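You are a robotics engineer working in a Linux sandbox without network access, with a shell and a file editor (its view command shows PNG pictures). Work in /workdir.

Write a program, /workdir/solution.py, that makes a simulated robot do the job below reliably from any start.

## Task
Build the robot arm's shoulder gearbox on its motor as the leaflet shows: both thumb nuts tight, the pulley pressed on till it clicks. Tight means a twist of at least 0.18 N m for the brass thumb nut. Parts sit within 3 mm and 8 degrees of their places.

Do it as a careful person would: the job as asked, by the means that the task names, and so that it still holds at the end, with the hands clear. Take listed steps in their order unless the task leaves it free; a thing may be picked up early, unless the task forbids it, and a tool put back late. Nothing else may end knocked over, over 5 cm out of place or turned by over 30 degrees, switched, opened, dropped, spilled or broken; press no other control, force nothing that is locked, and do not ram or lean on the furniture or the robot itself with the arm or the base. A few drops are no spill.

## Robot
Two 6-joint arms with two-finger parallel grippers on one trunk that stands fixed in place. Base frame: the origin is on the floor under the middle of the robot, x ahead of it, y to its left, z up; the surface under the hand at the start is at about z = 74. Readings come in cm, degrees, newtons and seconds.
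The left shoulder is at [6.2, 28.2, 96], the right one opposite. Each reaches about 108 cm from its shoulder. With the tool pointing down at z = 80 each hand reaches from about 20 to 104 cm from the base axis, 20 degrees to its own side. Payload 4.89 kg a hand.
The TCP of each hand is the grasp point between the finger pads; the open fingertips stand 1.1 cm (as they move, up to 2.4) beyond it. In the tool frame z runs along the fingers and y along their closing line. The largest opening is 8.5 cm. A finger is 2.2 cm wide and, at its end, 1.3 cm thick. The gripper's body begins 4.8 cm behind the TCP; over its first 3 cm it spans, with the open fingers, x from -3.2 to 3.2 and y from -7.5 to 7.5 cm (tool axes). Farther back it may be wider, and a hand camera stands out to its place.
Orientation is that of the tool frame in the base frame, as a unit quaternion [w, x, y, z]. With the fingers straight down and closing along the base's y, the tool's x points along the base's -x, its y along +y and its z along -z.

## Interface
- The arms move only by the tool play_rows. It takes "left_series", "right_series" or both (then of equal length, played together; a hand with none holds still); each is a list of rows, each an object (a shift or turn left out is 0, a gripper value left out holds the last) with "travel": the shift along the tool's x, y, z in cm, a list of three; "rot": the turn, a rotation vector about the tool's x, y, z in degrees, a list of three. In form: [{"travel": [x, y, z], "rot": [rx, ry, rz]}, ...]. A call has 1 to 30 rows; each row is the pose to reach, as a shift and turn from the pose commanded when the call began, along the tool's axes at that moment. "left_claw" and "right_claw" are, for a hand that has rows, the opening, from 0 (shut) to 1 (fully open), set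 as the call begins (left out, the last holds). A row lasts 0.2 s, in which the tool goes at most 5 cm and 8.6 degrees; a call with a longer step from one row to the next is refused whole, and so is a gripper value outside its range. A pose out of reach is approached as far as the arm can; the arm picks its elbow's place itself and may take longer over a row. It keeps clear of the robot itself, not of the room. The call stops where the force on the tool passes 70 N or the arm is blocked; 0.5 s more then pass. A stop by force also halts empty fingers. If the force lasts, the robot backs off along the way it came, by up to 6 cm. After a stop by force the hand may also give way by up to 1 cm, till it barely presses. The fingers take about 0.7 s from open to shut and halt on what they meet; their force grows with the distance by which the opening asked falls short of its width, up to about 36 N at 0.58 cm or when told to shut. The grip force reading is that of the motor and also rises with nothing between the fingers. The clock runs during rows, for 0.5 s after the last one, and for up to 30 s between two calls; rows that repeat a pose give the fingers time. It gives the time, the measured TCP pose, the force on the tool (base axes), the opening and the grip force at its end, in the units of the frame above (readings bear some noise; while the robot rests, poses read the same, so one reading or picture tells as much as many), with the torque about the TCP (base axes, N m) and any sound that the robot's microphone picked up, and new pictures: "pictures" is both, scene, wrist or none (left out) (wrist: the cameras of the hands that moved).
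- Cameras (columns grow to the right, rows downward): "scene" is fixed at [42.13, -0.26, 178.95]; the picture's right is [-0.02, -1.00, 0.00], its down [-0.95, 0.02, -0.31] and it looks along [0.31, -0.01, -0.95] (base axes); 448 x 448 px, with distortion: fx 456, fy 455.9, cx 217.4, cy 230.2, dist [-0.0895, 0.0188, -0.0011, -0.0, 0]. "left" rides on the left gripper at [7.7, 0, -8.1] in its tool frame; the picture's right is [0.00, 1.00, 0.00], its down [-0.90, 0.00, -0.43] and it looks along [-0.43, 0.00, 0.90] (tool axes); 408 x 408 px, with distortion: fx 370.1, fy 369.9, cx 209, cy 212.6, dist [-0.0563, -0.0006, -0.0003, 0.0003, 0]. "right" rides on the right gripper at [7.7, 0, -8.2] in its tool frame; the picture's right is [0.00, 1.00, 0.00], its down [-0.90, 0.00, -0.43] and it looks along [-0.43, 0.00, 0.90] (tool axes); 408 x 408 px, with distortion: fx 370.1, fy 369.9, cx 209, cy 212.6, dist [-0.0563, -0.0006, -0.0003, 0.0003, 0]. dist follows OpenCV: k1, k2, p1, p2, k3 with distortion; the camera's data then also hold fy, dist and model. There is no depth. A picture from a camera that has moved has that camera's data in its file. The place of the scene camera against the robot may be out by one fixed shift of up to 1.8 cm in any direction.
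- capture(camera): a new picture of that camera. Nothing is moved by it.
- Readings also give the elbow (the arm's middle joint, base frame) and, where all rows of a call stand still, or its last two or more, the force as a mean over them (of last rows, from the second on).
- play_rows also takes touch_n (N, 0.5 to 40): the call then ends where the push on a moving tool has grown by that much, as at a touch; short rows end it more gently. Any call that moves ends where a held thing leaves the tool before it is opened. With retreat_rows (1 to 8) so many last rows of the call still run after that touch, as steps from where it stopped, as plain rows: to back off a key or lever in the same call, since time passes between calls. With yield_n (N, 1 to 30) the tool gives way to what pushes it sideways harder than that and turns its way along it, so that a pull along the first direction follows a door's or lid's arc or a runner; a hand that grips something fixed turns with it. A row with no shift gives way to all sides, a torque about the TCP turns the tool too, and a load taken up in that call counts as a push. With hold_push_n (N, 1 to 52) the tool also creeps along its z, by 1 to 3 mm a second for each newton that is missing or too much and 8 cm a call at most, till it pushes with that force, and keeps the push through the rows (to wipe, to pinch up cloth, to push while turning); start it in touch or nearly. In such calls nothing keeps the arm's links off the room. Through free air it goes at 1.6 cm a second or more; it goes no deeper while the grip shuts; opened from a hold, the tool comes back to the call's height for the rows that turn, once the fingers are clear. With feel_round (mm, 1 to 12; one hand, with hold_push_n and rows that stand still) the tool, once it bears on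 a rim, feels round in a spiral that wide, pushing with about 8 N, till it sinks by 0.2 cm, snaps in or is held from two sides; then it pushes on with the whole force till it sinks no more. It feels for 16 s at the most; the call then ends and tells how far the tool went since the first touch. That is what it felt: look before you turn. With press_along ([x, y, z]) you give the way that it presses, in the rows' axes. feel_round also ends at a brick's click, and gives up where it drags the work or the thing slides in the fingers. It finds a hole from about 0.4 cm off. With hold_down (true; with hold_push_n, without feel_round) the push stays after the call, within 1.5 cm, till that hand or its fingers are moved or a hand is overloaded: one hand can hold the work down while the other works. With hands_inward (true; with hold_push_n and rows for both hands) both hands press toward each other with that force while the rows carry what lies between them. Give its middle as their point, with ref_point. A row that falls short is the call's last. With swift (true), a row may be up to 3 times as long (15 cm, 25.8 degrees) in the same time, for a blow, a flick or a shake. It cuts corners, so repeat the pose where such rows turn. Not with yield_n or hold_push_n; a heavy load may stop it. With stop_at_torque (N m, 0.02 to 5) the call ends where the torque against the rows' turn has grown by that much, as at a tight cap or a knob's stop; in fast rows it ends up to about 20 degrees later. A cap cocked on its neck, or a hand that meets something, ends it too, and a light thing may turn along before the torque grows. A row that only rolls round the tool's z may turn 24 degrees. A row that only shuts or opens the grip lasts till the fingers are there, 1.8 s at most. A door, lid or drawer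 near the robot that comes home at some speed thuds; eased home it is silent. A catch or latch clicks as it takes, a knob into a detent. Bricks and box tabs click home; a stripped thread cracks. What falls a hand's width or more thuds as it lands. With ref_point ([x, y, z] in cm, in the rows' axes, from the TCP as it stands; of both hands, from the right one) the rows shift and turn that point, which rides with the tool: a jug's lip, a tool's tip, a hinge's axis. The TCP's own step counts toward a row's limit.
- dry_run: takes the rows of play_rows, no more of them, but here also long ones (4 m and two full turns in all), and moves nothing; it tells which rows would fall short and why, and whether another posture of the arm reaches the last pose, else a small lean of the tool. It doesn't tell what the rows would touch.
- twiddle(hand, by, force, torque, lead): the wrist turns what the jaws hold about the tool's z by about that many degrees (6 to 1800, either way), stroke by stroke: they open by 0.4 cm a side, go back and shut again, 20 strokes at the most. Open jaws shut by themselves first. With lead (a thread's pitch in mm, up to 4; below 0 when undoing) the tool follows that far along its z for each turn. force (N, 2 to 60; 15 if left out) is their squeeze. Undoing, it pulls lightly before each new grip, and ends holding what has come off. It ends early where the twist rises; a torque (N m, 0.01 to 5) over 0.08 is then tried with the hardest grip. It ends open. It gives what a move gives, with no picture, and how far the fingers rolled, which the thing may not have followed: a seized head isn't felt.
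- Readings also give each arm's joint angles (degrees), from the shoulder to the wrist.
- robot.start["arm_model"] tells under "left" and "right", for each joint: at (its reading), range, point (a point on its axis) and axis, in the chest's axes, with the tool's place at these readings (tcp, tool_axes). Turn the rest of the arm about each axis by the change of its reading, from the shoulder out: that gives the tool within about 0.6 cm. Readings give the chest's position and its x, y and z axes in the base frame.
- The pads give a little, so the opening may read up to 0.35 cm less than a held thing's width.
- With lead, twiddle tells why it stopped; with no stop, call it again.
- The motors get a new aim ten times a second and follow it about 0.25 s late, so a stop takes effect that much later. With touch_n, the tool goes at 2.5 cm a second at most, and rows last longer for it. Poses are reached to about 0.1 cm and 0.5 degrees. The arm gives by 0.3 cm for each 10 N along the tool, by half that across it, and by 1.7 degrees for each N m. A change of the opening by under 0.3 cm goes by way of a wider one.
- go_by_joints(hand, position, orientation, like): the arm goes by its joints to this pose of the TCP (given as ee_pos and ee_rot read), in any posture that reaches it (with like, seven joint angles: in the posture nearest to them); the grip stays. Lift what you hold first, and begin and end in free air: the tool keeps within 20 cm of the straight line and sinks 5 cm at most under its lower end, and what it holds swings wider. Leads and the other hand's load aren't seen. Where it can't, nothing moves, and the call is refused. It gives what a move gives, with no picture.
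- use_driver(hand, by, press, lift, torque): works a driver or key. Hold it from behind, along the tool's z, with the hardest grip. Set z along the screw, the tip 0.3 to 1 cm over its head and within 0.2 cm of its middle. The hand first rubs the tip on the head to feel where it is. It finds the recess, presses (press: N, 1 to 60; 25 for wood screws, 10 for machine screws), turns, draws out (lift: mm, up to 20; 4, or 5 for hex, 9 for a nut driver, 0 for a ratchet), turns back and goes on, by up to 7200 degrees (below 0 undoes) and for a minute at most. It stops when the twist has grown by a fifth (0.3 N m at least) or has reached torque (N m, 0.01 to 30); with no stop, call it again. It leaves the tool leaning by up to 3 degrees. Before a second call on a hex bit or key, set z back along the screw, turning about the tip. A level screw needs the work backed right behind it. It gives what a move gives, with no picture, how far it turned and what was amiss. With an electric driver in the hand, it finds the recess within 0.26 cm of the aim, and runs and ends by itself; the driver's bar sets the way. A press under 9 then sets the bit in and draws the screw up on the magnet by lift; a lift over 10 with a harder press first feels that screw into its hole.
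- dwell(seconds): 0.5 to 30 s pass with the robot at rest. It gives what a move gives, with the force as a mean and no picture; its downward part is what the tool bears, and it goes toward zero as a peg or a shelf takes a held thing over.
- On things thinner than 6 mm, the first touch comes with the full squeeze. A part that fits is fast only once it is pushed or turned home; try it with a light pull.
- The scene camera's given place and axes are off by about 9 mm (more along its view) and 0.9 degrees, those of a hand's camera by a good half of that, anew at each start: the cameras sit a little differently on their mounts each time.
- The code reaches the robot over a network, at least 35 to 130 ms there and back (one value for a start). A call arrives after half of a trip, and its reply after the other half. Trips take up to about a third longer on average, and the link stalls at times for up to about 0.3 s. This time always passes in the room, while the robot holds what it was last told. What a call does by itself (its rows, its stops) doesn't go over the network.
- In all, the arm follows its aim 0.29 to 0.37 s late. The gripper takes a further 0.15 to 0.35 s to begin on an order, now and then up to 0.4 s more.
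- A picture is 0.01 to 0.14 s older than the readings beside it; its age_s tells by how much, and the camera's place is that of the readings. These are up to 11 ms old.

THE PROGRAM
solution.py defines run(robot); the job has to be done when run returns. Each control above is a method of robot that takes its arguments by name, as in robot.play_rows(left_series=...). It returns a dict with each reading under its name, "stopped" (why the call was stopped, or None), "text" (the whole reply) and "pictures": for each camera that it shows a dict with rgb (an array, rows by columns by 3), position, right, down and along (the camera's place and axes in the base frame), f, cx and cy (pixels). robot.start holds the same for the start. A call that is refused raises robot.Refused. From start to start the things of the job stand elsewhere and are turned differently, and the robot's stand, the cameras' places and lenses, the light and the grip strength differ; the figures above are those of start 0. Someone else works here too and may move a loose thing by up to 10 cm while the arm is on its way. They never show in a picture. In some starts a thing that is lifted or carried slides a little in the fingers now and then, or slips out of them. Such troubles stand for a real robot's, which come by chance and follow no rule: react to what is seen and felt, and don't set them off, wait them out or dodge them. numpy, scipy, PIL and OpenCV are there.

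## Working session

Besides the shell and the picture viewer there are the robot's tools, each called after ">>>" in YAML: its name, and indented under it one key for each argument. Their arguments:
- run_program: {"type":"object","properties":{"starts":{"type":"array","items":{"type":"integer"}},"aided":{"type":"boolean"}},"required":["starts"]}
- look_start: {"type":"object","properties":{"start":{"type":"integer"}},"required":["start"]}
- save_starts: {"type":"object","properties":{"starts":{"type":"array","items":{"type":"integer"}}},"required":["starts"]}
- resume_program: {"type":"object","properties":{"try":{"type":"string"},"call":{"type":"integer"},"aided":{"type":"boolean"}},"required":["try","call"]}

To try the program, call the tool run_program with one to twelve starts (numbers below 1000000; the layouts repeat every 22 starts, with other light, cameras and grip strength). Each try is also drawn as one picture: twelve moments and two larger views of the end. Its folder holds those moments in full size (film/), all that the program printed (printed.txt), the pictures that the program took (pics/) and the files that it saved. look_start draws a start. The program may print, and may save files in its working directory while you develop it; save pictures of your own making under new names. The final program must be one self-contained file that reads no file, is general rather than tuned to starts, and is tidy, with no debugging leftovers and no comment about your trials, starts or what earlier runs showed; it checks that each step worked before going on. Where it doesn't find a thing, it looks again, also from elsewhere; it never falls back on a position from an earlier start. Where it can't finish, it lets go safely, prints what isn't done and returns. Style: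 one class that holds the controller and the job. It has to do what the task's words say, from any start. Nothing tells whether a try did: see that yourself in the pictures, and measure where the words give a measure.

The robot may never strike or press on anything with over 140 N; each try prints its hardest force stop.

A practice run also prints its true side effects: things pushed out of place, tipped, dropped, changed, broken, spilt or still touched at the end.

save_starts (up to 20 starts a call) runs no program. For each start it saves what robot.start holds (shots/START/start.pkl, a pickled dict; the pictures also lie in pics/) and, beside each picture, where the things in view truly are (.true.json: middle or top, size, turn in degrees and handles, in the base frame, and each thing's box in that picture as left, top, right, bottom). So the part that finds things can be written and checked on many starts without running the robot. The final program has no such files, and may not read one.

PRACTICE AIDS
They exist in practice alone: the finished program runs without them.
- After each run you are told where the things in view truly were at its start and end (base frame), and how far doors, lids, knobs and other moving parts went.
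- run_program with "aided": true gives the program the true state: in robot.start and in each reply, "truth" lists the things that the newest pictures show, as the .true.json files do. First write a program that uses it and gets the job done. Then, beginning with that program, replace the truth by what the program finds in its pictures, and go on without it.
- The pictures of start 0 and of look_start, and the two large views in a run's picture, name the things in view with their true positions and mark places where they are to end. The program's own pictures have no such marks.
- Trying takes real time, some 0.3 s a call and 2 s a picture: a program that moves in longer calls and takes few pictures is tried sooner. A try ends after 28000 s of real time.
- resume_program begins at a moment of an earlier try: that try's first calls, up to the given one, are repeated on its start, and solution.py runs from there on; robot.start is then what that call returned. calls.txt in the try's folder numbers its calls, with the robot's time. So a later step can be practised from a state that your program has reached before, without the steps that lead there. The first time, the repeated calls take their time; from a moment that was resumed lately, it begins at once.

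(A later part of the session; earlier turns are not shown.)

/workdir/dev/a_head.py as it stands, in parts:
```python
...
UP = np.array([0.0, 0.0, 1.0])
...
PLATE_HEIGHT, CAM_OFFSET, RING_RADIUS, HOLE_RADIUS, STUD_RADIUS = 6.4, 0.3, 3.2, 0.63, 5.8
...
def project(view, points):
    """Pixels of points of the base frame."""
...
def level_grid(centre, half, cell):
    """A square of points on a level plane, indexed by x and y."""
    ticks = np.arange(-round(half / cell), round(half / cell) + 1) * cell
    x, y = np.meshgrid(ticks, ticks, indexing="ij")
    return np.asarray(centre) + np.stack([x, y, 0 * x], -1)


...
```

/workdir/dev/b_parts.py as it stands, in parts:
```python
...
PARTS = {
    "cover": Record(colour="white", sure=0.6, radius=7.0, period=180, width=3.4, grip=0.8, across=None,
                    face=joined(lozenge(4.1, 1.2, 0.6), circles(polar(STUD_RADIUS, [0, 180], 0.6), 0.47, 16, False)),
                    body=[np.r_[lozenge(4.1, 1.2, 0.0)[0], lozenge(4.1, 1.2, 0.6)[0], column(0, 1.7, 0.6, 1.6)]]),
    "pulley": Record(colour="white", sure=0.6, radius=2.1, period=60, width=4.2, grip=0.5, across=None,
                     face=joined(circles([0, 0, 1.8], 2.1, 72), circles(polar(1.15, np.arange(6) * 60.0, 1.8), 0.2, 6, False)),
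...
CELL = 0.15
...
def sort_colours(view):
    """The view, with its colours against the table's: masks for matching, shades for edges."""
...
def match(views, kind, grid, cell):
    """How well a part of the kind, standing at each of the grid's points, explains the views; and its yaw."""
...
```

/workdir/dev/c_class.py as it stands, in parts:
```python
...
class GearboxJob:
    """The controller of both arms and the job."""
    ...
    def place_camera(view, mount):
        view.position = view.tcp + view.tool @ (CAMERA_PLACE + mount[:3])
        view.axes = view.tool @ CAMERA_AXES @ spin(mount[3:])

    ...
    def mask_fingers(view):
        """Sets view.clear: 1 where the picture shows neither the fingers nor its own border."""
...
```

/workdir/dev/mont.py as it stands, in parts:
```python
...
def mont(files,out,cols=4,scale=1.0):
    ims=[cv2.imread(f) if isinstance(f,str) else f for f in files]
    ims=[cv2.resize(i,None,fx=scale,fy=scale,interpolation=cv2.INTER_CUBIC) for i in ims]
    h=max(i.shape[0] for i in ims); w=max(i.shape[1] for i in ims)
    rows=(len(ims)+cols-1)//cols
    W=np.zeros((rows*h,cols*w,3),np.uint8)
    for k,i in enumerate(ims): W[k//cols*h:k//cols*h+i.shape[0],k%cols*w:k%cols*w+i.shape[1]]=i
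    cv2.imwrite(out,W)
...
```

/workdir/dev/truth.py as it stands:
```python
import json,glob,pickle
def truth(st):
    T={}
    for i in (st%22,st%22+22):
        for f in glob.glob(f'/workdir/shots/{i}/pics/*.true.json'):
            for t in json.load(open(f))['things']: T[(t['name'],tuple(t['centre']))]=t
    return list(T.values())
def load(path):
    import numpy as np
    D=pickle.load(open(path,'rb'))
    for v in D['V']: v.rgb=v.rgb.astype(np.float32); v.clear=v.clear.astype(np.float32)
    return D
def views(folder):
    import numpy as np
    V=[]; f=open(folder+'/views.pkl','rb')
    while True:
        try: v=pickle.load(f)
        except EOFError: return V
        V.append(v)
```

View /workdir/runs/020_start0/film.png

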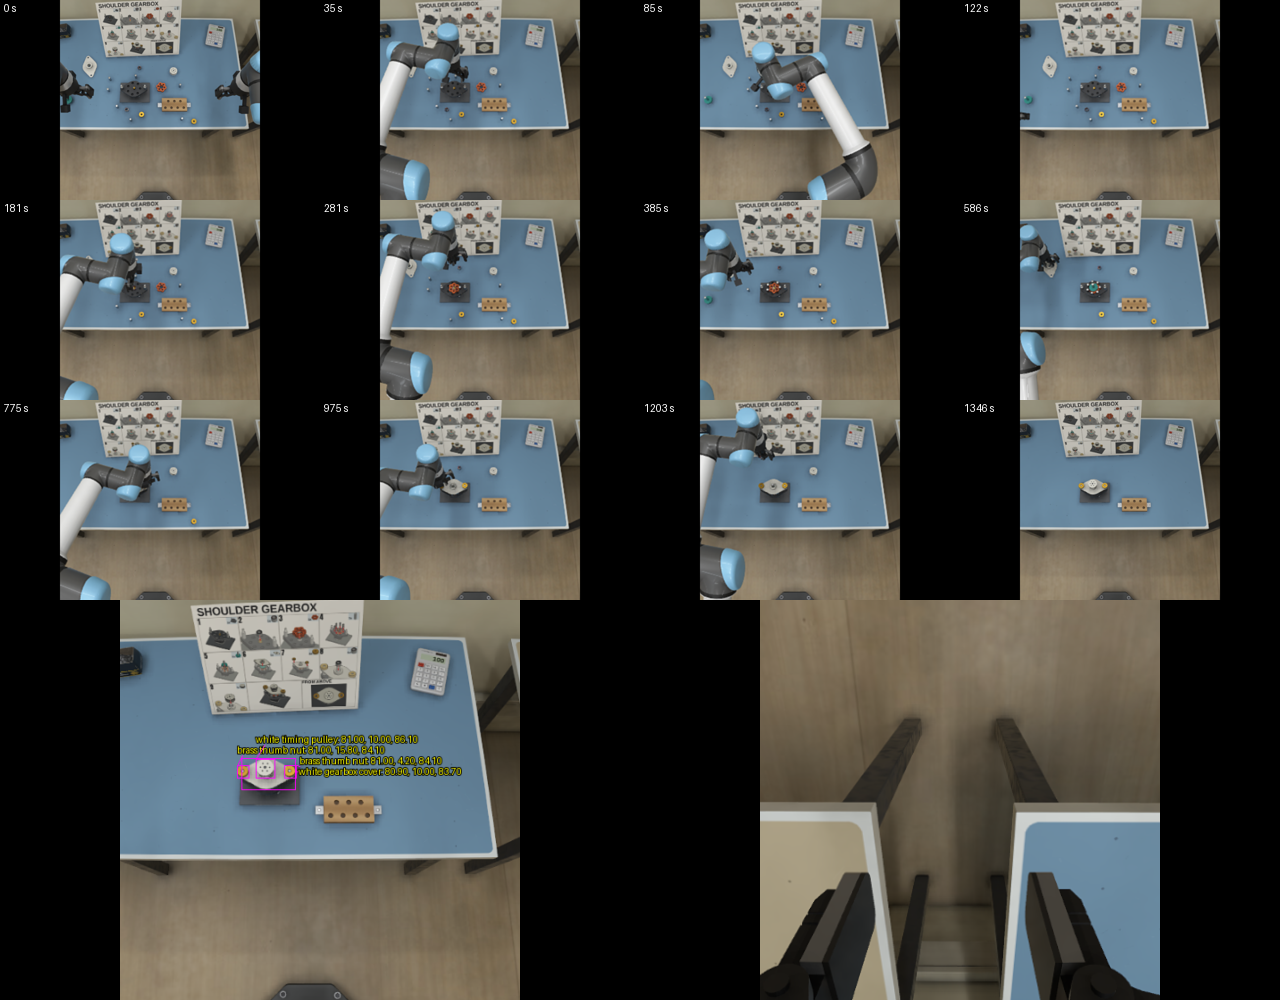

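```bash
cd /workdir/dev; cat > digest.py <<'E'
import sys,re,glob
for f in sorted(glob.glob(sys.argv[1]+'/out.txt'),key=lambda f:int(f.split('start')[1].split('/')[0])):
    print('=====',f)
    for l in open(f):
        l=l.rstrip(); l=re.sub(r'namespace|np\.float\d+|array|\s{2,}',lambda m:' ' if m.group().isspace() else '',l)
        l=re.sub(r'(\d\.\d\d)\d+',r'\1',l)
        if l.startswith(('left','right','chest','spot','plate','shine','fetch','pulley at','touch')): continue
        if l.startswith(('locate','gripped','in hand','inspect','set down','lowered','nut at','drive','motor')) and len(sys.argv)<3: continue
        if l.startswith(' #') and (l.endswith(('TOUCH','|')) or 'fingers rolled' in l and l[-1].isdigit()) and len(sys.argv)<3: continue
        if l.startswith('stock'): l=l[:l.index('[')]+str(l.count('(\''))+(' lying' if 'lying' in l else '')
        print(l[:260])
E
python digest.py '../runs/020_start*'
```

```text
===== ../runs/020_start0/out.txt
stock set() 15
new (kind='pin', place=([100.69, 21.19, 73.99 ]), yaw=(0.0), score=(0.82))
 #443 t=810.8 twiddle l {'hand': 'left', 'by': 1440, 'lead': 1.25, 'torque': 0.3} pos=[80.99, 4.21, 86.25] F=[0.1, -0.1, -0.5] T=[0.01, -0.02, -0.02] w=4.12 | fingers rolled: 228.0 strokes: 4 stopped: the twist at the wrist rose to the torque asked for
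 #473 t=1010.7 twiddle l {'hand': 'left', 'by': 1440, 'lead': 1.25, 'torque': 0.3} pos=[80.97, 15.82, 86.63] F=[0.1, 0.5, -0.2] T=[0.0, 0.0, 0.02] w=4.24 | fingers rolled: 228.0 strokes: 4 stopped: the twist at the wrist rose to the torque asked for
missed 0.0
MISHAP 512 the fingers missed the bearing
stock set() 2
MISHAP 571 the hand has no room at the seat of the bearing
bearing top 0.32
 #668 t=1311.3 play_rows l {'touch_n': 8.0} pos=[81.06, 9.97, 87.99] F=[-2.5, 0.1, 5.7] T=[-0.01, 0.12, 0.02] w=4.15 | heard: snap
pulley top 0.43
pulley top 0.44
DONE 1346.2 690
===== ../runs/020_start1/out.txt
stock set() 15
stock set() 13
stock set() 13
stock set() 13
stock set() 13
stock set() 13
stock set() 13 lying
 #670 t=1322.4 twiddle l {'hand': 'left', 'by': 1440, 'lead': 1.25, 'torque': 0.3} pos=[81.02, -5.84, 86.23] F=[0.4, 0.8, -0.4] T=[0.02, 0.02, 0.0] w=4.13 | fingers rolled: 227.0 strokes: 4 stopped: the twist at the wrist rose to the torque asked for
 #723 t=1560.5 twiddle r {'hand': 'right', 'by': 1440, 'lead': 1.25, 'torque': 0.3} pos=[80.96, 5.8, 86.24] F=[-0.9, -0.3, 0.3] T=[0.0, 0.03, -0.01] w=4.11 | fingers rolled: 202.0 strokes: 4 stopped: the twist at the wrist rose to the torque asked for
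bearing top 0.36
pulley top 0.45
pulley top 0.43
DONE 1725.1 834
===== ../runs/020_start2/out.txt
stock {'disc'} 14
stock {'disc'} 14
stock set() 15
 #542 t=1018.6 twiddle l {'hand': 'left', 'by': 1440, 'lead': 1.25, 'torque': 0.3} pos=[85.92, 9.18, 86.32] F=[-0.3, 0.0, -0.2] T=[0.0, -0.02, 0.0] w=4.23 | fingers rolled: 226.0 strokes: 4 stopped: the twist at the wrist rose to the torque asked for
 #597 t=1272.4 twiddle l {'hand': 'left', 'by': 1440, 'lead': 1.25, 'torque': 0.3} pos=[85.96, 20.81, 86.09] F=[-0.9, -0.2, -0.5] T=[0.0, -0.01, 0.01] w=4.15 | fingers rolled: 226.0 strokes: 4 stopped: the twist at the wrist rose to the torque asked for
 #628 t=1317.8 play_rows l {'hold_push_n': 12.0, 'feel_round': 2.0} pos=[85.79, 14.99, 86.86] F=[0.1, -0.4, 2.0] T=[-0.04, -0.02, -0.03] w=1.96 | the left tool went since the first touch: [-0.17, -0.04, -0.55] stopped in row 3 (left hand): it sank and bears ag
felt [-0.19 -0.01 -0. ]
bearing top 0.35
missed 0.0
MISHAP 654 the fingers missed the pulley
stock set() 1
 #723 t=1479.5 play_rows l {'touch_n': 8.0} pos=[85.95, 14.98, 87.97] F=[-1.6, 0.4, 6.0] T=[0.02, 0.07, -0.01] w=4.17 | heard: snap
pulley top 0.45
pulley top 0.45
DONE 1516.6 745
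===== ../runs/020_start3/out.txt
stock set() 15 lying
missed 0.0
MISHAP 99 the fingers missed the bearing
stock set() 15 lying
MISHAP 416 no pin is to be had
stock set() 7 lying
MISHAP 448 no pin is to be had
stock set() 7 lying
MISHAP 480 no pin is to be had
stock set() 7 lying
MISHAP 512 no pin is to be had
Traceback (most recent call last):
 File "solution.py", line 1247, in run
 try: experiment(j)
 ~~~~~~~~~~^^^
 File "solution.py", line 1251, in experiment
 j.build()
 ~~~~~~~^^
 File "solution.py", line 1205, in build
 self.fit("pin", self.on_motor(RING_RADIUS, hole * 360 / 7, PIN_FOOT), self.insert_pin)
 ~~~~~~~~^^^^^^^^^^^^^^^^^^^^^^^^^^^^^^^^^^^^^^^^^^^^^^^^^^^^^^^^^^^^^^^^^^^^^^^^^^^^^^
 File "solution.py", line 1103, in fit
 raise Unfinished(str(trouble))
<run_path>.Unfinished: no pin is to be had

===== ../runs/020_start7/out.txt
stock set() 15
missed 0.0
MISHAP 412 the fingers missed the rotor
stock set() 6
 #549 t=1008.7 twiddle l {'hand': 'left', 'by': 1440, 'lead': 1.25, 'torque': 0.3} pos=[86.02, 4.17, 86.18] F=[0.6, 0.2, -0.2] T=[-0.01, 0.0, 0.02] w=4.12 | fingers rolled: 226.0 strokes: 4 stopped: the twist at the wrist rose to the torque asked for
 #601 t=1246.5 twiddle l {'hand': 'left', 'by': 1440, 'lead': 1.25, 'torque': 0.3} pos=[85.97, 15.84, 86.36] F=[-0.4, 0.2, 0.2] T=[-0.01, 0.0, -0.02] w=4.14 | fingers rolled: 200.0 strokes: 4 stopped: the twist at the wrist rose to the torque asked for
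bearing top 0.34
 #691 t=1382.9 play_rows l {'touch_n': 8.0} pos=[85.92, 10.0, 87.97] F=[-0.7, -0.2, 4.8] T=[-0.05, 0.04, 0.02] w=4.14 | heard: snap
pulley top 0.44
pulley top 0.44
DONE 1418.3 712
===== ../runs/020_start9/out.txt
stock set() 15 lying
MISHAP 437 no pin is to be had
stock set() 7 lying
MISHAP 466 no pin is to be had
stock set() 7 lying
MISHAP 494 no pin is to be had
stock set() 7 lying
MISHAP 526 no pin is to be had
Traceback (most recent call last):
 File "solution.py", line 1247, in run
 try: experiment(j)
 ~~~~~~~~~~^^^
 File "solution.py", line 1251, in experiment
 j.build()
 ~~~~~~~^^
 File "solution.py", line 1205, in build
 self.fit("pin", self.on_motor(RING_RADIUS, hole * 360 / 7, PIN_FOOT), self.insert_pin)
 ~~~~~~~~^^^^^^^^^^^^^^^^^^^^^^^^^^^^^^^^^^^^^^^^^^^^^^^^^^^^^^^^^^^^^^^^^^^^^^^^^^^^^^
 File "solution.py", line 1103, in fit
 raise Unfinished(str(trouble))
<run_path>.Unfinished: no pin is to be had

===== ../runs/020_start14/out.txt
stock set() 15 lying
new (kind='pin', place=([ 77.77, -11.46 , 74.00]), yaw=(0.0), score=(0.98))
 #187 t=330.2 play_rows r {'hold_push_n': 12.0, 'feel_round': 2.0} pos=[85.88, -8.19, 84.26] F=[-0.6, -0.9, 1.6] T=[0.0, -0.01, 0.01] w=1.19 | the right tool went since the first touch: [-0.11, -0.02, -2.19] stopped in row 3 (right hand): it sank and bears aga
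felt [ 0.04 -0.10 -0.01]
 #447 t=706.7 play_rows r {} pos=[83.67, 13.48, 93.46] F=[0.3, -0.4, -1.0] T=[0.0, 0.0, 0.01] w=0.0 | stopped in row 4 (right hand): the held thing left the tool; the commanded pose is now the measured one
MISHAP 447 the cover slipped out of the fingers
stock set() 5
 #550 t=1044.7 twiddle r {'hand': 'right', 'by': 1440, 'lead': 1.25, 'torque': 0.3} pos=[85.98, -10.84, 86.27] F=[0.0, -0.4, 0.4] T=[-0.01, 0.02, 0.0] w=4.24 | fingers rolled: 251.0 strokes: 4 stopped: the twist at the wrist rose to the torque asked for
 #602 t=1290.1 twiddle l {'hand': 'left', 'by': 1440, 'lead': 1.25, 'torque': 0.3} pos=[85.98, 0.82, 86.29] F=[-0.2, 0.3, -0.3] T=[-0.03, 0.0, 0.03] w=4.12 | fingers rolled: 200.0 strokes: 4 stopped: the twist at the wrist rose to the torque asked for
bearing top 0.34
 #693 t=1425.7 play_rows r {'touch_n': 8.0} pos=[86.0, -4.98, 87.99] F=[-0.5, -0.5, 5.1] T=[0.03, 0.04, 0.04] w=4.15 | heard: snap
pulley top 0.44
pulley top 0.42
DONE 1462.5 714
===== ../runs/020_start15/out.txt
stock set() 15
 #526 t=1006.9 twiddle r {'hand': 'right', 'by': 1440, 'lead': 1.25, 'torque': 0.3} pos=[85.98, -0.83, 86.19] F=[0.2, -0.6, 0.4] T=[0.0, -0.04, 0.02] w=4.17 | fingers rolled: 200.0 strokes: 4 stopped: the twist at the wrist rose to the torque asked for
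 #575 t=1084.1 play_rows l {'hold_push_n': 6.0, 'feel_round': 2.0} pos=[86.0, 10.8, 86.93] F=[-0.1, -1.0, 0.6] T=[0.04, -0.04, 0.0] w=2.75 | the left tool went since the first touch: [-0.12, 0.0, -0.54] stopped in row 3 (left hand): it sank and bears again, or
felt [-0.01 -0.00 -0.01 ]
 #578 t=1251.2 twiddle l {'hand': 'left', 'by': 1440, 'lead': 1.25, 'torque': 0.3} pos=[86.05, 10.78, 86.06] F=[0.1, -0.7, -0.1] T=[0.0, 0.0, 0.0] w=4.15 | fingers rolled: 226.0 strokes: 4 stopped: the twist at the wrist rose to the torque asked for
MISHAP 595 the hand has no room at the seat of the bearing
bearing top 0.30
 #691 t=1428.0 play_rows l {'touch_n': 8.0} pos=[85.99, 5.0, 87.85] F=[-0.4, 2.0, 3.9] T=[0.1, 0.06, 0.0] w=4.16 | heard: snap
 #702 t=1447.6 play_rows l {} pos=[85.96, 5.06, 89.67] F=[0.5, -0.6, 0.2] T=[0.03, -0.01, -0.03] w=4.17 | heard: pop
pulley top -0.56
 #707 t=1454.6 play_rows l {'hold_push_n': 45.0} pos=[86.11, 4.97, 87.08] F=[-2.2, 2.1, 25.1] T=[0.06, 0.02, -0.02] w=4.17 | heard: snap
 #708 t=1456.3 play_rows l {} pos=[85.77, 5.01, 88.41] F=[0.6, 0.1, 0.2] T=[-0.02, -0.04, -0.01] w=4.17 | heard: pop
pulley top -1.89
DONE 1463.8 712
```

```bash
cd /workdir/dev; python digest.py '../runs/020_start15' all | tail -42; python digest.py '../runs/020_start1' all | grep -n -E "stock|locate|pulley|#8[01]" | cut -c1-220 | sed -n '1,20p;28,60p'
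```

```text
gripped 616 bearing 2.01 [-0.05 0.02 2.94] [ 0.5 0.7 -0.9]
in hand 617 bearing [-0.01 0.01 -0. ] 0.76 0.63 0.0 2.01
in hand 622 bearing [-0.05 0.01 -0. ] 0.70 0.61 -0.0 2.01
lowered 631 bearing [0.07 0.01 0.01 ] [0.7 1. 7.5] [-19.81 -0.33 0.05] 32.5
 #639 t=1336.8 play_rows l {'touch_n': 5.0} pos=[86.06, 4.97, 87.46] F=[0.5, 0.4, -0.5] T=[0.0, -0.03, -0.02] w=1.47 | stopped in row 3 (left hand): TOUCH
 #640 t=1339.1 play_rows l {'hold_push_n': 12.0} pos=[86.05, 4.97, 87.43] F=[-1.8, 0.7, 12.9] T=[0.0, 0.07, 0.0] w=1.52 |
bearing top 0.30
inspect 643 bearing [ 0.20 -0.09 0. ] -0.0 0.60 0.72
locate 648 [109.40 -16.95 74.01] (kind='pulley', place=([109.32, -16.84, 74.01]), yaw=(14.36), score=(0.97), share=(1.0))
gripped 656 pulley 4.19 [-1.38 0.04 2.59] [0.1 0.4 0.5]
 #664 t=1385.2 play_rows r {'touch_n': 3.0} pos=[73.25, -2.23, 76.77] F=[0.1, 0.4, 1.0] T=[-0.02, -0.03, -0.02] w=4.19 | stopped in row 2 (right hand): TOUCH
set down 664 pulley [72.50 -1.50 74.01] [-0.02 0.03 0.02] [-43.90 49.71 0.25]
locate 672 [72.47 -1.47 74.01] (kind='pulley', place=([72.48, -1.47, 74.01]), yaw=(0.28), score=(0.95), share=(0.95))
gripped 678 pulley 4.16 [-0.01 0.11 2.66] [-0.8 -0.3 0.6]
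in hand 679 pulley [-0.03 0.02 -0. ] 0.62 0.48 0.59 4.16
in hand 684 pulley [-0.04 0.02 0. ] 0.42 0.53 0.61 4.16
 #688 t=1423.9 play_rows l {'touch_n': 8.0} pos=[85.94, 5.03, 88.95] F=[0.3, -0.2, 0.3] T=[0.0, 0.01, -0.01] w=4.16 |
 #689 t=1425.3 play_rows l {'touch_n': 8.0} pos=[85.97, 5.03, 88.49] F=[0.0, -0.9, -0.8] T=[-0.02, -0.01, 0.01] w=4.16 |
 #690 t=1426.7 play_rows l {'touch_n': 8.0} pos=[85.97, 5.01, 88.06] F=[-0.3, 0.0, -0.2] T=[0.01, -0.04, 0.0] w=4.16 |
 #691 t=1428.0 play_rows l {'touch_n': 8.0} pos=[85.99, 5.0, 87.85] F=[-0.4, 2.0, 3.9] T=[0.1, 0.06, 0.0] w=4.16 | heard: snap
 #692 t=1429.5 play_rows l {'touch_n': 8.0} pos=[86.0, 5.02, 87.85] F=[-0.5, 0.6, 1.4] T=[-0.01, -0.02, 0.0] w=4.16 | stopped in row 3 (left hand): TOUCH
lowered 692 pulley [0.02 0.02 0.42 ] [-0.5 0.6 1.4] [ 9.40 -0.21 -0.13] 31.2
 #693 t=1431.8 play_rows l {'hold_push_n': 15.0} pos=[86.01, 5.01, 87.84] F=[-1.3, 0.2, 16.6] T=[0.07, 0.1, 0.0] w=4.16 |
 #694 t=1434.2 play_rows l {'hold_push_n': 22.0} pos=[86.0, 4.98, 87.64] F=[-0.3, 1.4, 21.2] T=[0.06, 0.04, 0.03] w=4.16 |
 #695 t=1436.6 play_rows l {'hold_push_n': 30.0} pos=[86.07, 4.97, 86.78] F=[-1.8, 1.8, 25.1] T=[0.04, -0.02, 0.04] w=4.16 |
 #696 t=1438.8 play_rows l {'left_claw': 0.57} pos=[86.07, 4.98, 86.77] F=[0.6, -0.9, -0.4] T=[0.01, 0.01, 0.01] w=4.86 |
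 #697 t=1440.1 play_rows l {} pos=[85.99, 4.96, 87.2] F=[-0.6, -0.8, -0.1] T=[-0.03, -0.01, 0.02] w=4.86 |
 #698 t=1441.1 play_rows l {} pos=[85.98, 4.96, 88.74] F=[-0.5, -0.1, -0.1] T=[-0.01, 0.01, 0.03] w=4.86 |
 #699 t=1442.5 play_rows l {'left_claw': 0.18} pos=[85.99, 4.96, 88.74] F=[-1.7, 0.6, 0.6] T=[-0.03, 0.0, -0.01] w=4.17 |
 #700 t=1443.7 play_rows l {'touch_n': 5.0} pos=[85.96, 5.01, 88.72] F=[0.9, -0.7, 4.0] T=[-0.08, -0.01, 0.0] w=4.17 |
 #701 t=1446.0 play_rows l {'hold_push_n': 30.0} pos=[86.05, 5.01, 88.41] F=[-2.8, 2.1, 27.9] T=[0.03, 0.04, 0.02] w=4.17 |
 #702 t=1447.6 play_rows l {} pos=[85.96, 5.06, 89.67] F=[0.5, -0.6, 0.2] T=[0.03, -0.01, -0.03] w=4.17 | heard: pop
pulley top -0.56
 #703 t=1448.5 play_rows l {'left_claw': 0.18} pos=[85.95, 5.06, 89.65] F=[0.5, 0.5, -0.6] T=[0.04, -0.01, 0.0] w=4.17 |
 #704 t=1450.0 play_rows l {'touch_n': 5.0} pos=[86.02, 4.96, 89.18] F=[-0.2, -0.4, 0.0] T=[0.01, 0.01, 0.0] w=4.17 |
 #705 t=1451.1 play_rows l {'touch_n': 5.0} pos=[86.02, 4.97, 88.82] F=[0.6, -0.4, 0.0] T=[0.0, -0.02, 0.03] w=4.17 |
 #706 t=1452.3 play_rows l {'touch_n': 5.0} pos=[86.03, 4.97, 88.55] F=[-0.4, 0.4, 0.3] T=[-0.02, 0.01, -0.03] w=4.17 |
 #707 t=1454.6 play_rows l {'hold_push_n': 45.0} pos=[86.11, 4.97, 87.08] F=[-2.2, 2.1, 25.1] T=[0.06, 0.02, -0.02] w=4.17 | heard: snap
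 #708 t=1456.3 play_rows l {} pos=[85.77, 5.01, 88.41] F=[0.6, 0.1, 0.2] T=[-0.02, -0.04, -0.01] w=4.17 | heard: pop
pulley top -1.89
inspect 710 pulley [-0.28 -0.61 0. ] 16.44 0.15 0.24
DONE 1463.8 712
3:stock set() 15
4:locate 82 [66.45 -6.89 73.98] (kind='bearing', place=([66.4 , -6.91, 73.98]), yaw=(5.25e-10), score=(0.95), share=(1.0))
10:locate 113 [94.8 13.65 73.98] (kind='disc', place=([95.02, 13.69, 73.98]), yaw=(33.60), score=(0.60), share=(0.95))
14:locate 136 [93.00 14.90 73.98] (kind='disc', place=([93.04, 14.91, 73.98]), yaw=(44.60), score=(0.80), share=(0.94))
20:locate 166 [ 72.3 -28.79 73.98] (kind='pin', place=([ 72.2 , -28.24, 73.98]), yaw=(-1.58e-10), score=(0.32), share=(0.46))
21:stock set() 13
22:locate 192 [ 72.3 -28.79 73.98] (kind='pin', place=([ 72.30, -27.95, 73.98]), yaw=(-1.72e-09), score=(0.34), share=(0.31))
23:stock set() 13
24:locate 217 [ 72.3 -28.79 73.98] (kind='pin', place=([ 73.28, -28.42, 73.98]), yaw=(-1.27e-09), score=(0.34), share=(0.40))
25:stock set() 13
26:locate 242 [ 72.3 -28.79 73.98] (kind='pin', place=([ 73.27, -28.40, 73.98]), yaw=(-1.92e-09), score=(0.35), share=(0.37))
27:stock set() 13
28:locate 267 [ 72.3 -28.94 73.98] (kind='pin', place=([ 72.2 , -28.26, 73.98]), yaw=(1.44e-10), score=(0.27), share=(0.5))
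29:stock set() 13
30:locate 292 [ 72.3 -28.79 73.98] (kind='pin', place=([ 73.26, -28.41, 73.98]), yaw=(-1.20e-09), score=(0.35), share=(0.40))
31:locate 317 [ 74.1 -31.49 73.98] (kind='lying pin', place=([ 74.07, -31.52, 73.98]), yaw=(90.29), score=(0.87), share=(0.59))
32:stock set() 13 lying
33:locate 321 [ 85.65 -13.64 73.98] (kind='pin', place=([ 85.57, -13.71, 73.98]), yaw=(3.50e-10), score=(0.99), share=(1.0))
39:locate 351 [ 93. -15.59 73.98] (kind='pin', place=([ 93.03, -15.67 , 73.98]), yaw=(6.24e-11), score=(0.99), share=(1.0))
46:locate 381 [ 78.45 -34.34 73.98] (kind='pin', place=([ 78.36, -34.32, 73.98]), yaw=(1.84e-11), score=(0.99), share=(1.0))
94:locate 618 [86.25 35.85 73.98] (kind='cover', place=([86.26, 35.81, 73.98]), yaw=(173.65), score=(0.96), share=(0.97))
101:locate 650 [69.3 1.05 73.98] (kind='nut', place=([69.43, 1.03, 73.98]), yaw=(-8.90e-10), score=(0.99), share=(1.0))
114:locate 680 [ 97.95 -25.79 73.98] (kind='nut', place=([ 98.08, -25.81, 73.98]), yaw=(-4.71e-10), score=(0.99), share=(1.0))
118:locate 702 [ 94.48 -21.02 73.98] (kind='nut', place=([ 94.49, -21.00, 73.98]), yaw=(4.48e-10), score=(0.99), share=(1.0))
131:locate 733 [90.75 24.00 73.98] (kind='bearing', place=([90.69, 24.01 , 73.98]), yaw=(-1.48e-10), score=(0.98), share=(1.0))
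141:locate 772 [93.45 -9.89 73.98] (kind='pulley', place=([93.45, -9.85, 73.98]), yaw=(50.66), score=(0.94), share=(0.94))
142:gripped 780 pulley 4.15 [ 0.46 -0.03 2.93] [ 0.5 -0.1 -0.5]
144:set down 788 pulley [ 91.5 -13.49 73.98] [-0.03 0. -0.01 ] [ 4.49 -9.99 -0.04]
145:locate 795 [ 91.46 -13.49 73.98] (kind='pulley', place=([ 91.47, -13.49, 73.98]), yaw=(44.80), score=(0.97), share=(0.94))
146:gripped 801 pulley 4.16 [-0.03 0.07 2.67] [0.7 0.2 0.7]
147:in hand 802 pulley [-0.03 -0.00 0. ] 0.51 0.61 0.22 4.16
148:in hand 807 pulley [-0.05 0.00 0. ] 0.53 0.36 0.38 4.16
149: #811 t=1686.8 play_rows r {'touch_n': 8.0} pos=[81.05, 0.04, 88.93] F=[0.6, 0.8, 0.6] T=[0.01, 0.02, 0.04] w=4.16 |
150: #812 t=1688.1 play_rows r {'touch_n': 8.0} pos=[80.95, -0.09, 88.48] F=[0.1, 0.4, 0.5] T=[-0.01, -0.01, 0.0] w=4.16 |
151: #813 t=1689.4 play_rows r {'touch_n': 8.0} pos=[80.98, 0.02, 87.99] F=[-0.9, -0.6, 0.1] T=[0.0, -0.01, 0.01] w=4.16 |
152: #814 t=1691.1 play_rows r {'touch_n': 8.0} pos=[80.97, 0.03, 87.86] F=[1.5, 0.6, 0.9] T=[0.02, -0.02, 0.0] w=4.16 | heard: snap stopped in row 3 (right hand): TOUCH
153:lowered 814 pulley [0.01 0.01 0.45 ] [1.5 0.6 0.9] [-4.92 -0.23 -0.10] 41.0
154: #815 t=1693.5 play_rows r {'hold_push_n': 15.0} pos=[80.98, 0.04, 87.85] F=[-2.9, -1.5, 14.5] T=[-0.09, 0.11, 0.0] w=4.16 |
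155: #816 t=1695.7 play_rows r {'hold_push_n': 22.0} pos=[81.0, 0.05, 87.85] F=[-5.6, -2.2, 23.1] T=[-0.16, 0.12, -0.02] w=4.16 |
156: #817 t=1698.0 play_rows r {'hold_push_n': 30.0} pos=[81.04, 0.09, 87.76] F=[-3.2, -3.5, 29.7] T=[-0.2, 0.03, 0.01] w=4.16 |
157: #818 t=1700.3 play_rows r {'right_claw': 0.57} pos=[81.06, 0.09, 87.8] F=[-0.3, -0.4, 0.2] T=[-0.01, -0.02, -0.02] w=4.89 |
158: #819 t=1701.6 play_rows r {} pos=[80.99, 0.08, 88.04] F=[-1.1, -0.2, -0.1] T=[0.04, -0.01, -0.01] w=4.89 |
164:pulley top 0.45
171:pulley top 0.43
172:inspect 832 pulley [ 0.28 -0.04 0. ] 30.44 0.54 0.47
```

```bash
cd /workdir/runs; grep stock 020_start3/out.txt | cut -c1-700; grep stock 020_start9/out.txt | cut -c1-700;  grep stock 020_start2/out.txt | cut -c1-200; grep stock 020_start14/out.txt | cut -c1-700; grep -A3 -B6 "MISHAP 447" 020_start14/out.txt | cut -c1-250; grep locate 020_start3/out.txt | tail -5 | cut -c1-250
```

```text
stock set() [('cover', [72.6, 32.4], 0.95), ('pulley', [90.5, -19.8], 0.87), ('disc', [91.5, 8.7], 0.59), ('rotor', [88.1, 29.7], 0.86), ('nut', [65.7, 10.5], 0.94), ('bearing', [88.7, 24.2], 0.89), ('bearing', [84.6, -4.3], 0.88), ('pin', [68.3, -1.8], 1.0), ('pin', [89.3, -12.3], 0.99), ('pin', [89.9, -4.9], 0.99), ('pin', [69.9, 6.0], 0.99), ('pin', [90.6, 17.9], 0.99), ('pin', [78.6, -9.9], 0.94), ('nut', [63.8, -21.3], 0.66), ('lying pin', [98.4, -11.6], 0.53)]
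stock set() [('cover', [72.6, 32.4], 0.94), ('pulley', [90.5, -19.8], 0.87), ('disc', [91.5, 8.7], 0.6), ('rotor', [88.1, 29.7], 0.86), ('nut', [65.7, 10.5], 0.95), ('bearing', [91.2, 1.4], 0.91), ('bearing', [88.7, 24.2], 0.88), ('pin', [89.3, -12.3], 1.0), ('pin', [89.9, -4.9], 0.99), ('pin', [68.3, -1.8], 0.99), ('pin', [69.9, 6.0], 0.99), ('pin', [90.6, 17.9], 0.99), ('pin', [78.6, -9.9], 0.94), ('nut', [63.8, -21.3], 0.56), ('lying pin', [97.8, -16.2], 0.55)]
stock set() [('cover', [72.6, 32.4], 0.95), ('pulley', [90.5, -19.8], 0.86), ('rotor', [88.1, 29.7], 0.86), ('nut', [65.7, 10.5], 0.94), ('bearing', [91.2, 1.2], 0.88), ('nut', [63.8, -21.3], 0.62), ('lying pin', [97.9, -15.1], 0.57)]
stock set() [('cover', [72.6, 32.4], 0.96), ('pulley', [90.5, -19.8], 0.87), ('rotor', [88.1, 29.7], 0.86), ('nut', [65.7, 10.5], 0.94), ('bearing', [91.2, 1.4], 0.86), ('nut', [63.8, -21.3], 0.65), ('lying pin', [98.1, -13.9], 0.55)]
stock set() [('cover', [72.6, 32.4], 0.95), ('pulley', [90.5, -19.8], 0.87), ('rotor', [88.1, 29.7], 0.86), ('nut', [65.7, 10.5], 0.95), ('bearing', [91.2, 1.4], 0.88), ('nut', [63.8, -21.3], 0.59), ('lying pin', [97.8, -15.9], 0.56)]
stock set() [('cover', [86.6, 44.3], 0.96), ('pulley', [72.0, -7.0], 0.89), ('disc', [91.5, 29.3], 0.65), ('rotor', [71.1, 16.5], 0.84), ('nut', [98.3, 20.9], 0.9), ('nut', [98.3, 9.5], 0.82), ('bearing', [73.7, 34.4], 0.92), ('bearing', [69.2, 26.3], 0.89), ('pin', [76.7, 12.0], 0.99), ('pin', [87.3, -11.1], 0.99), ('pin', [87.0, -1.8], 0.98), ('pin', [81.5, -16.8], 0.98), ('pin', [73.4, 2.1], 0.81), ('lying pin', [105.3, 44.4], 0.5), ('lying pin', [75.2, 2.0], 0.5)]
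stock set() [('cover', [86.6, 44.3], 0.96), ('pulley', [72.0, -7.0], 0.91), ('rotor', [71.1, 16.5], 0.86), ('nut', [98.3, 20.7], 0.92), ('nut', [98.4, 9.5], 0.84), ('bearing', [73.7, 34.4], 0.92), ('lying pin', [105.4, 44.4], 0.5)]
stock set() [('cover', [86.6, 44.3], 0.95), ('pulley', [72.0, -7.0], 0.92), ('rotor', [71.1, 16.5], 0.84), ('nut', [98.1, 20.9], 0.9), ('nut', [98.3, 9.5], 0.81), ('bearing', [73.7, 34.4], 0.92), ('lying pin', [105.3, 44.4], 0.51)]
stock set() [('cover', [86.6, 44.3], 0.95), ('pulley', [72.0, -7.0], 0.89), ('rotor', [71.1, 16.5], 0.84), ('nut', [98.3, 20.7], 0.91), ('nut', [98.3, 9.5], 0.83), ('bearing', [73.7, 34.4], 0.92), ('lying pin', [105.3, 44.4], 0.5)]
stock {'disc'} [('cover', [95.5, 40.1], 0.98), ('pulley', [98.2, 1.7], 0.82), ('rotor', [81.7, 37.4], 0.75), ('nut', [96.7, -15.3], 0.86), ('nut', [79.4, 28.4], 0.82), ('bearing', [73.7, 32.6], 0.91),
stock {'disc'} [('cover', [95.5, 40.1], 0.98), ('pulley', [98.2, 1.7], 0.87), ('rotor', [81.7, 37.4], 0.67), ('nut', [79.4, 28.4], 0.92), ('nut', [96.7, -15.3], 0.91), ('bearing', [93.2, 27.0], 0.88),
stock set() [('cover', [95.3, 40.1], 0.97), ('pulley', [98.2, 1.7], 0.75), ('disc', [76.1, 9.6], 0.64), ('rotor', [81.8, 37.4], 0.9), ('nut', [96.7, -15.3], 0.9), ('bearing', [93.2, 27.0], 0.85), ('be
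stock set() [('pulley', [99.7, 8.7], 0.78)]
stock set() [('cover', [83.9, 13.5], 0.99), ('pulley', [91.2, -27.3], 0.91), ('disc', [72.3, -13.2], 0.52), ('rotor', [71.9, 15.3], 0.8), ('nut', [71.0, -32.8], 0.98), ('nut', [72.5, -38.4], 0.97), ('bearing', [92.7, 27.9], 0.92), ('bearing', [101.9, -9.6], 0.86), ('pin', [86.4, -28.6], 1.0), ('pin', [72.8, -0.4], 1.0), ('pin', [89.1, -35.1], 1.0), ('pin', [97.5, -10.0], 0.99), ('pin', [72.5, -4.2], 0.99), ('pin', [89.7, -19.8], 0.98), ('lying pin', [107.0, 28.2], 0.51)]
stock set() [('cover', [83.9, 13.8], 0.96), ('pulley', [91.2, -27.3], 0.89), ('nut', [71.0, -32.8], 0.98), ('nut', [72.5, -38.2], 0.97), ('bearing', [101.9, -9.7], 0.85)]
lowered 428 rotor [ 0.039  0.04  -0.01 ] [0.6 0.4 6.8] [15.516  0.165  0.485] 31.8
inspect 433 rotor [0.015 0.005 0.   ] 0.0 0.879 0.646
fetch cover namespace(hands=['right'], lean=0.0) [83.897 13.504 74.002] right 1 [ 30. -10.   0.] 3.657 685.9
locate 437 [83.897 13.504 74.002] namespace(kind='cover', place=array([83.927, 13.52 , 74.002]), yaw=np.float64(60.52847335854027), score=np.float32(0.99965775), share=np.float64(1.0))
gripped 445 cover 3.38 [ 0.312 -0.065  3.294] [-0.4 -0.6 -0.4]
   #447 t=706.7 play_rows r {} pos=[83.67, 13.48, 93.46] F=[0.3, -0.4, -1.0] T=[0.0, 0.0, 0.01] w=0.0 | stopped in row 4 (right hand): the held thing left the tool; the commanded pose is now the measured one
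MISHAP 447 the cover slipped out of the fingers
stock set() [('cover', [83.9, 13.8], 0.96), ('pulley', [91.2, -27.3], 0.89), ('nut', [71.0, -32.8], 0.98), ('nut', [72.5, -38.2], 0.97), ('bearing', [101.9, -9.7], 0.85)]
fetch cover namespace(hands=['right'], lean=0.0) [83.897 13.804 74.002] right 1 [ 30. -10.   0.] 3.935 743.3
locate 475 [83.897 13.804 74.002] namespace(kind='cover', place=array([83.931, 13.778, 74.002]), yaw=np.float64(62.960609160163834), score=np.float32(0.9912155), share=np.float64(1.0))
locate 448 [ 97.961 -15.139  73.993] namespace(kind='lying pin', place=array([ 97.89 , -15.065,  73.993]), yaw=np.float64(82.53909826874136), score=np.float32(0.6247963), share=np.float64(0.625))
locate 476 [ 63.611 -21.289  73.993] namespace(kind='nut', place=array([ 63.754, -21.318,  73.993]), yaw=np.float64(8.357081068489879e-11), score=np.float32(0.90572566), share=np.float64(1.0))
locate 480 [ 98.261 -12.739  73.993] namespace(kind='lying pin', place=array([ 98.05 , -13.92 ,  73.993]), yaw=np.float64(82.67550619162277), score=np.float32(0.62247807), share=np.float64(0.625))
locate 508 [ 63.611 -21.289  73.993] namespace(kind='nut', place=array([ 63.771, -21.326,  73.993]), yaw=np.float64(1.856778649259146e-10), score=np.float32(0.99294436), share=np.float64(1.0))
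locate 512 [ 97.811 -15.889  73.993] namespace(kind='lying pin', place=array([ 97.788, -15.859,  73.993]), yaw=np.float64(82.68354892153265), score=np.float32(0.62443197), share=np.float64(0.625))
```

```bash
cd /workdir/dev; cat mont.py; cat > det.py <<'E'
exec(''.join(open(f).read() for f in ('a_head.py','b_parts.py','c_class.py','d_stock.py','e_job.py')))
from truth import *; import glob,time,sys,re,builtins
from mont import mont
np.set_printoptions(precision=2,suppress=True,linewidth=200)
def prep(v):
    v.rgb=v.rgb.astype(np.float32); GearboxJob.place_camera(v,v.state['mount'][v.hand]); GearboxJob.mask_fingers(v); return sort_colours(v)
def surveys(folder):
    """groups of 8 survey views"""
    V=views(folder); out=[]; i=0
    d=[np.linalg.norm(GearboxJob and (v.position[2]-74)/v.axes[2,2]) for v in V]
    while i+8<=len(V):
        if i>=18 and all(34<x<38.5 for x in d[i:i+8]) and len({v.hand for v in V[i:i+4]})==1: out.append(V[i:i+8]); i+=8
        else: i+=1
    return out
def job_for(folder,v):
    st=int(folder.split('start')[1].split('/')[0])
    class R: start=pickle.load(open(f'/workdir/shots/{st%22}/start.pkl','rb'))
    j=GearboxJob(R); S=v.state; j.motor=S['motor']; j.mount=S['mount']; j.fitted=S['fitted']; j.block=S['block']; j.table_z=j.motor.place[2]-PLATE_HEIGHT
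    return st,j
def crop(v,p,r=45):
    x,y=project(v,p).astype(int)
    if not (0<x<408 and 0<y<408): return None
    return np.pad(v.rgb.astype(np.uint8),((r,r),(r,r),(0,0)))[y:y+2*r,x:x+2*r,::-1]
E
cat > t5.py <<'E'
exec(open('det.py').read())
ims=[]
for st,p,kind in ((3,[62,2.3],'pin'),(9,[67,-1.5],'pin'),(2,[76.1,9.5],'disc'),(14,[77.9,-11.5],'pin'),(1,[72.3,-28.8],'pin'),(3,[63.7,-21.3],'nut'),(9,[76.6,2.1],'lying pin')):
    S=surveys(f'../runs/020_start{st}'); V=[prep(v) for v in S[0]]; c=np.r_[p,74.0]; g=level_grid(c,PARTS[kind].radius+2,CELL); m=len(g)//2
    print(st,len(S),kind,match(V,kind,g,CELL)[0][m-3:m+4,m-3:m+4].max())
    row=[]
    for v in V:
        im=crop(v,c+1.5*UP)
        if im is not None:
            print('    ',match([v],kind,g,CELL)[0][m-3:m+4,m-3:m+4].max(),v.position); row.append(im)
            w=Record(**v.__dict__); w.rgb=np.dstack([v.masks[PARTS[kind].colour]*255,v.masks['table']*120,v.masks['wood']*200]); row.append(crop(w,c+1.5*UP))
    ims+= (row+[np.zeros((90,90,3),np.uint8)]*8)[:8]
mont(ims,'/tmp/m.png',8,2.0)
E
python t5.py
```

```text
import sys,cv2,numpy as np
def mont(files,out,cols=4,scale=1.0):
    ims=[cv2.imread(f) if isinstance(f,str) else f for f in files]
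    ims=[cv2.resize(i,None,fx=scale,fy=scale,interpolation=cv2.INTER_CUBIC) for i in ims]
    h=max(i.shape[0] for i in ims); w=max(i.shape[1] for i in ims)
    rows=(len(ims)+cols-1)//cols
    W=np.zeros((rows*h,cols*w,3),np.uint8)
    for k,i in enumerate(ims): W[k//cols*h:k//cols*h+i.shape[0],k%cols*w:k%cols*w+i.shape[1]]=i
    cv2.imwrite(out,W)
if __name__=='__main__':
    mont(sys.argv[4:],sys.argv[1],int(sys.argv[2]),float(sys.argv[3]))
3 5 pin 0.7080114
     0.7867368 [ 52.13  -5.09 103.3 ]
     0.66754466 [ 52.35  16.83 102.94]
9 4 pin 0.74412215
     0.74412215 [ 57.12  -2.16 103.25]
2 4 disc 0.42181006
     0.45473364 [ 57.07  -1.85 103.4 ]
     0.44279915 [ 56.91  19.62 103.31]
14 2 pin 0.8871445
     1.7677498e-17 [ 57.02   8.1  103.32]
     0.8871445 [ 57.12 -13.96 103.26]
1 7 pin 0.5347332
     0.93180543 [ 52.27 -10.95 102.89]
     0.55410975 [ 51.93 -35.05 103.22]
3 5 nut 0.6463341
     0.6344006 [ 52.13  -5.09 103.3 ]
     0.59374917 [ 52.09 -28.79 103.33]
9 4 lying pin 0.6363012
     0.72822344 [ 57.12  -2.16 103.25]
     0.72140086 [ 56.89  20.   103.26]
```

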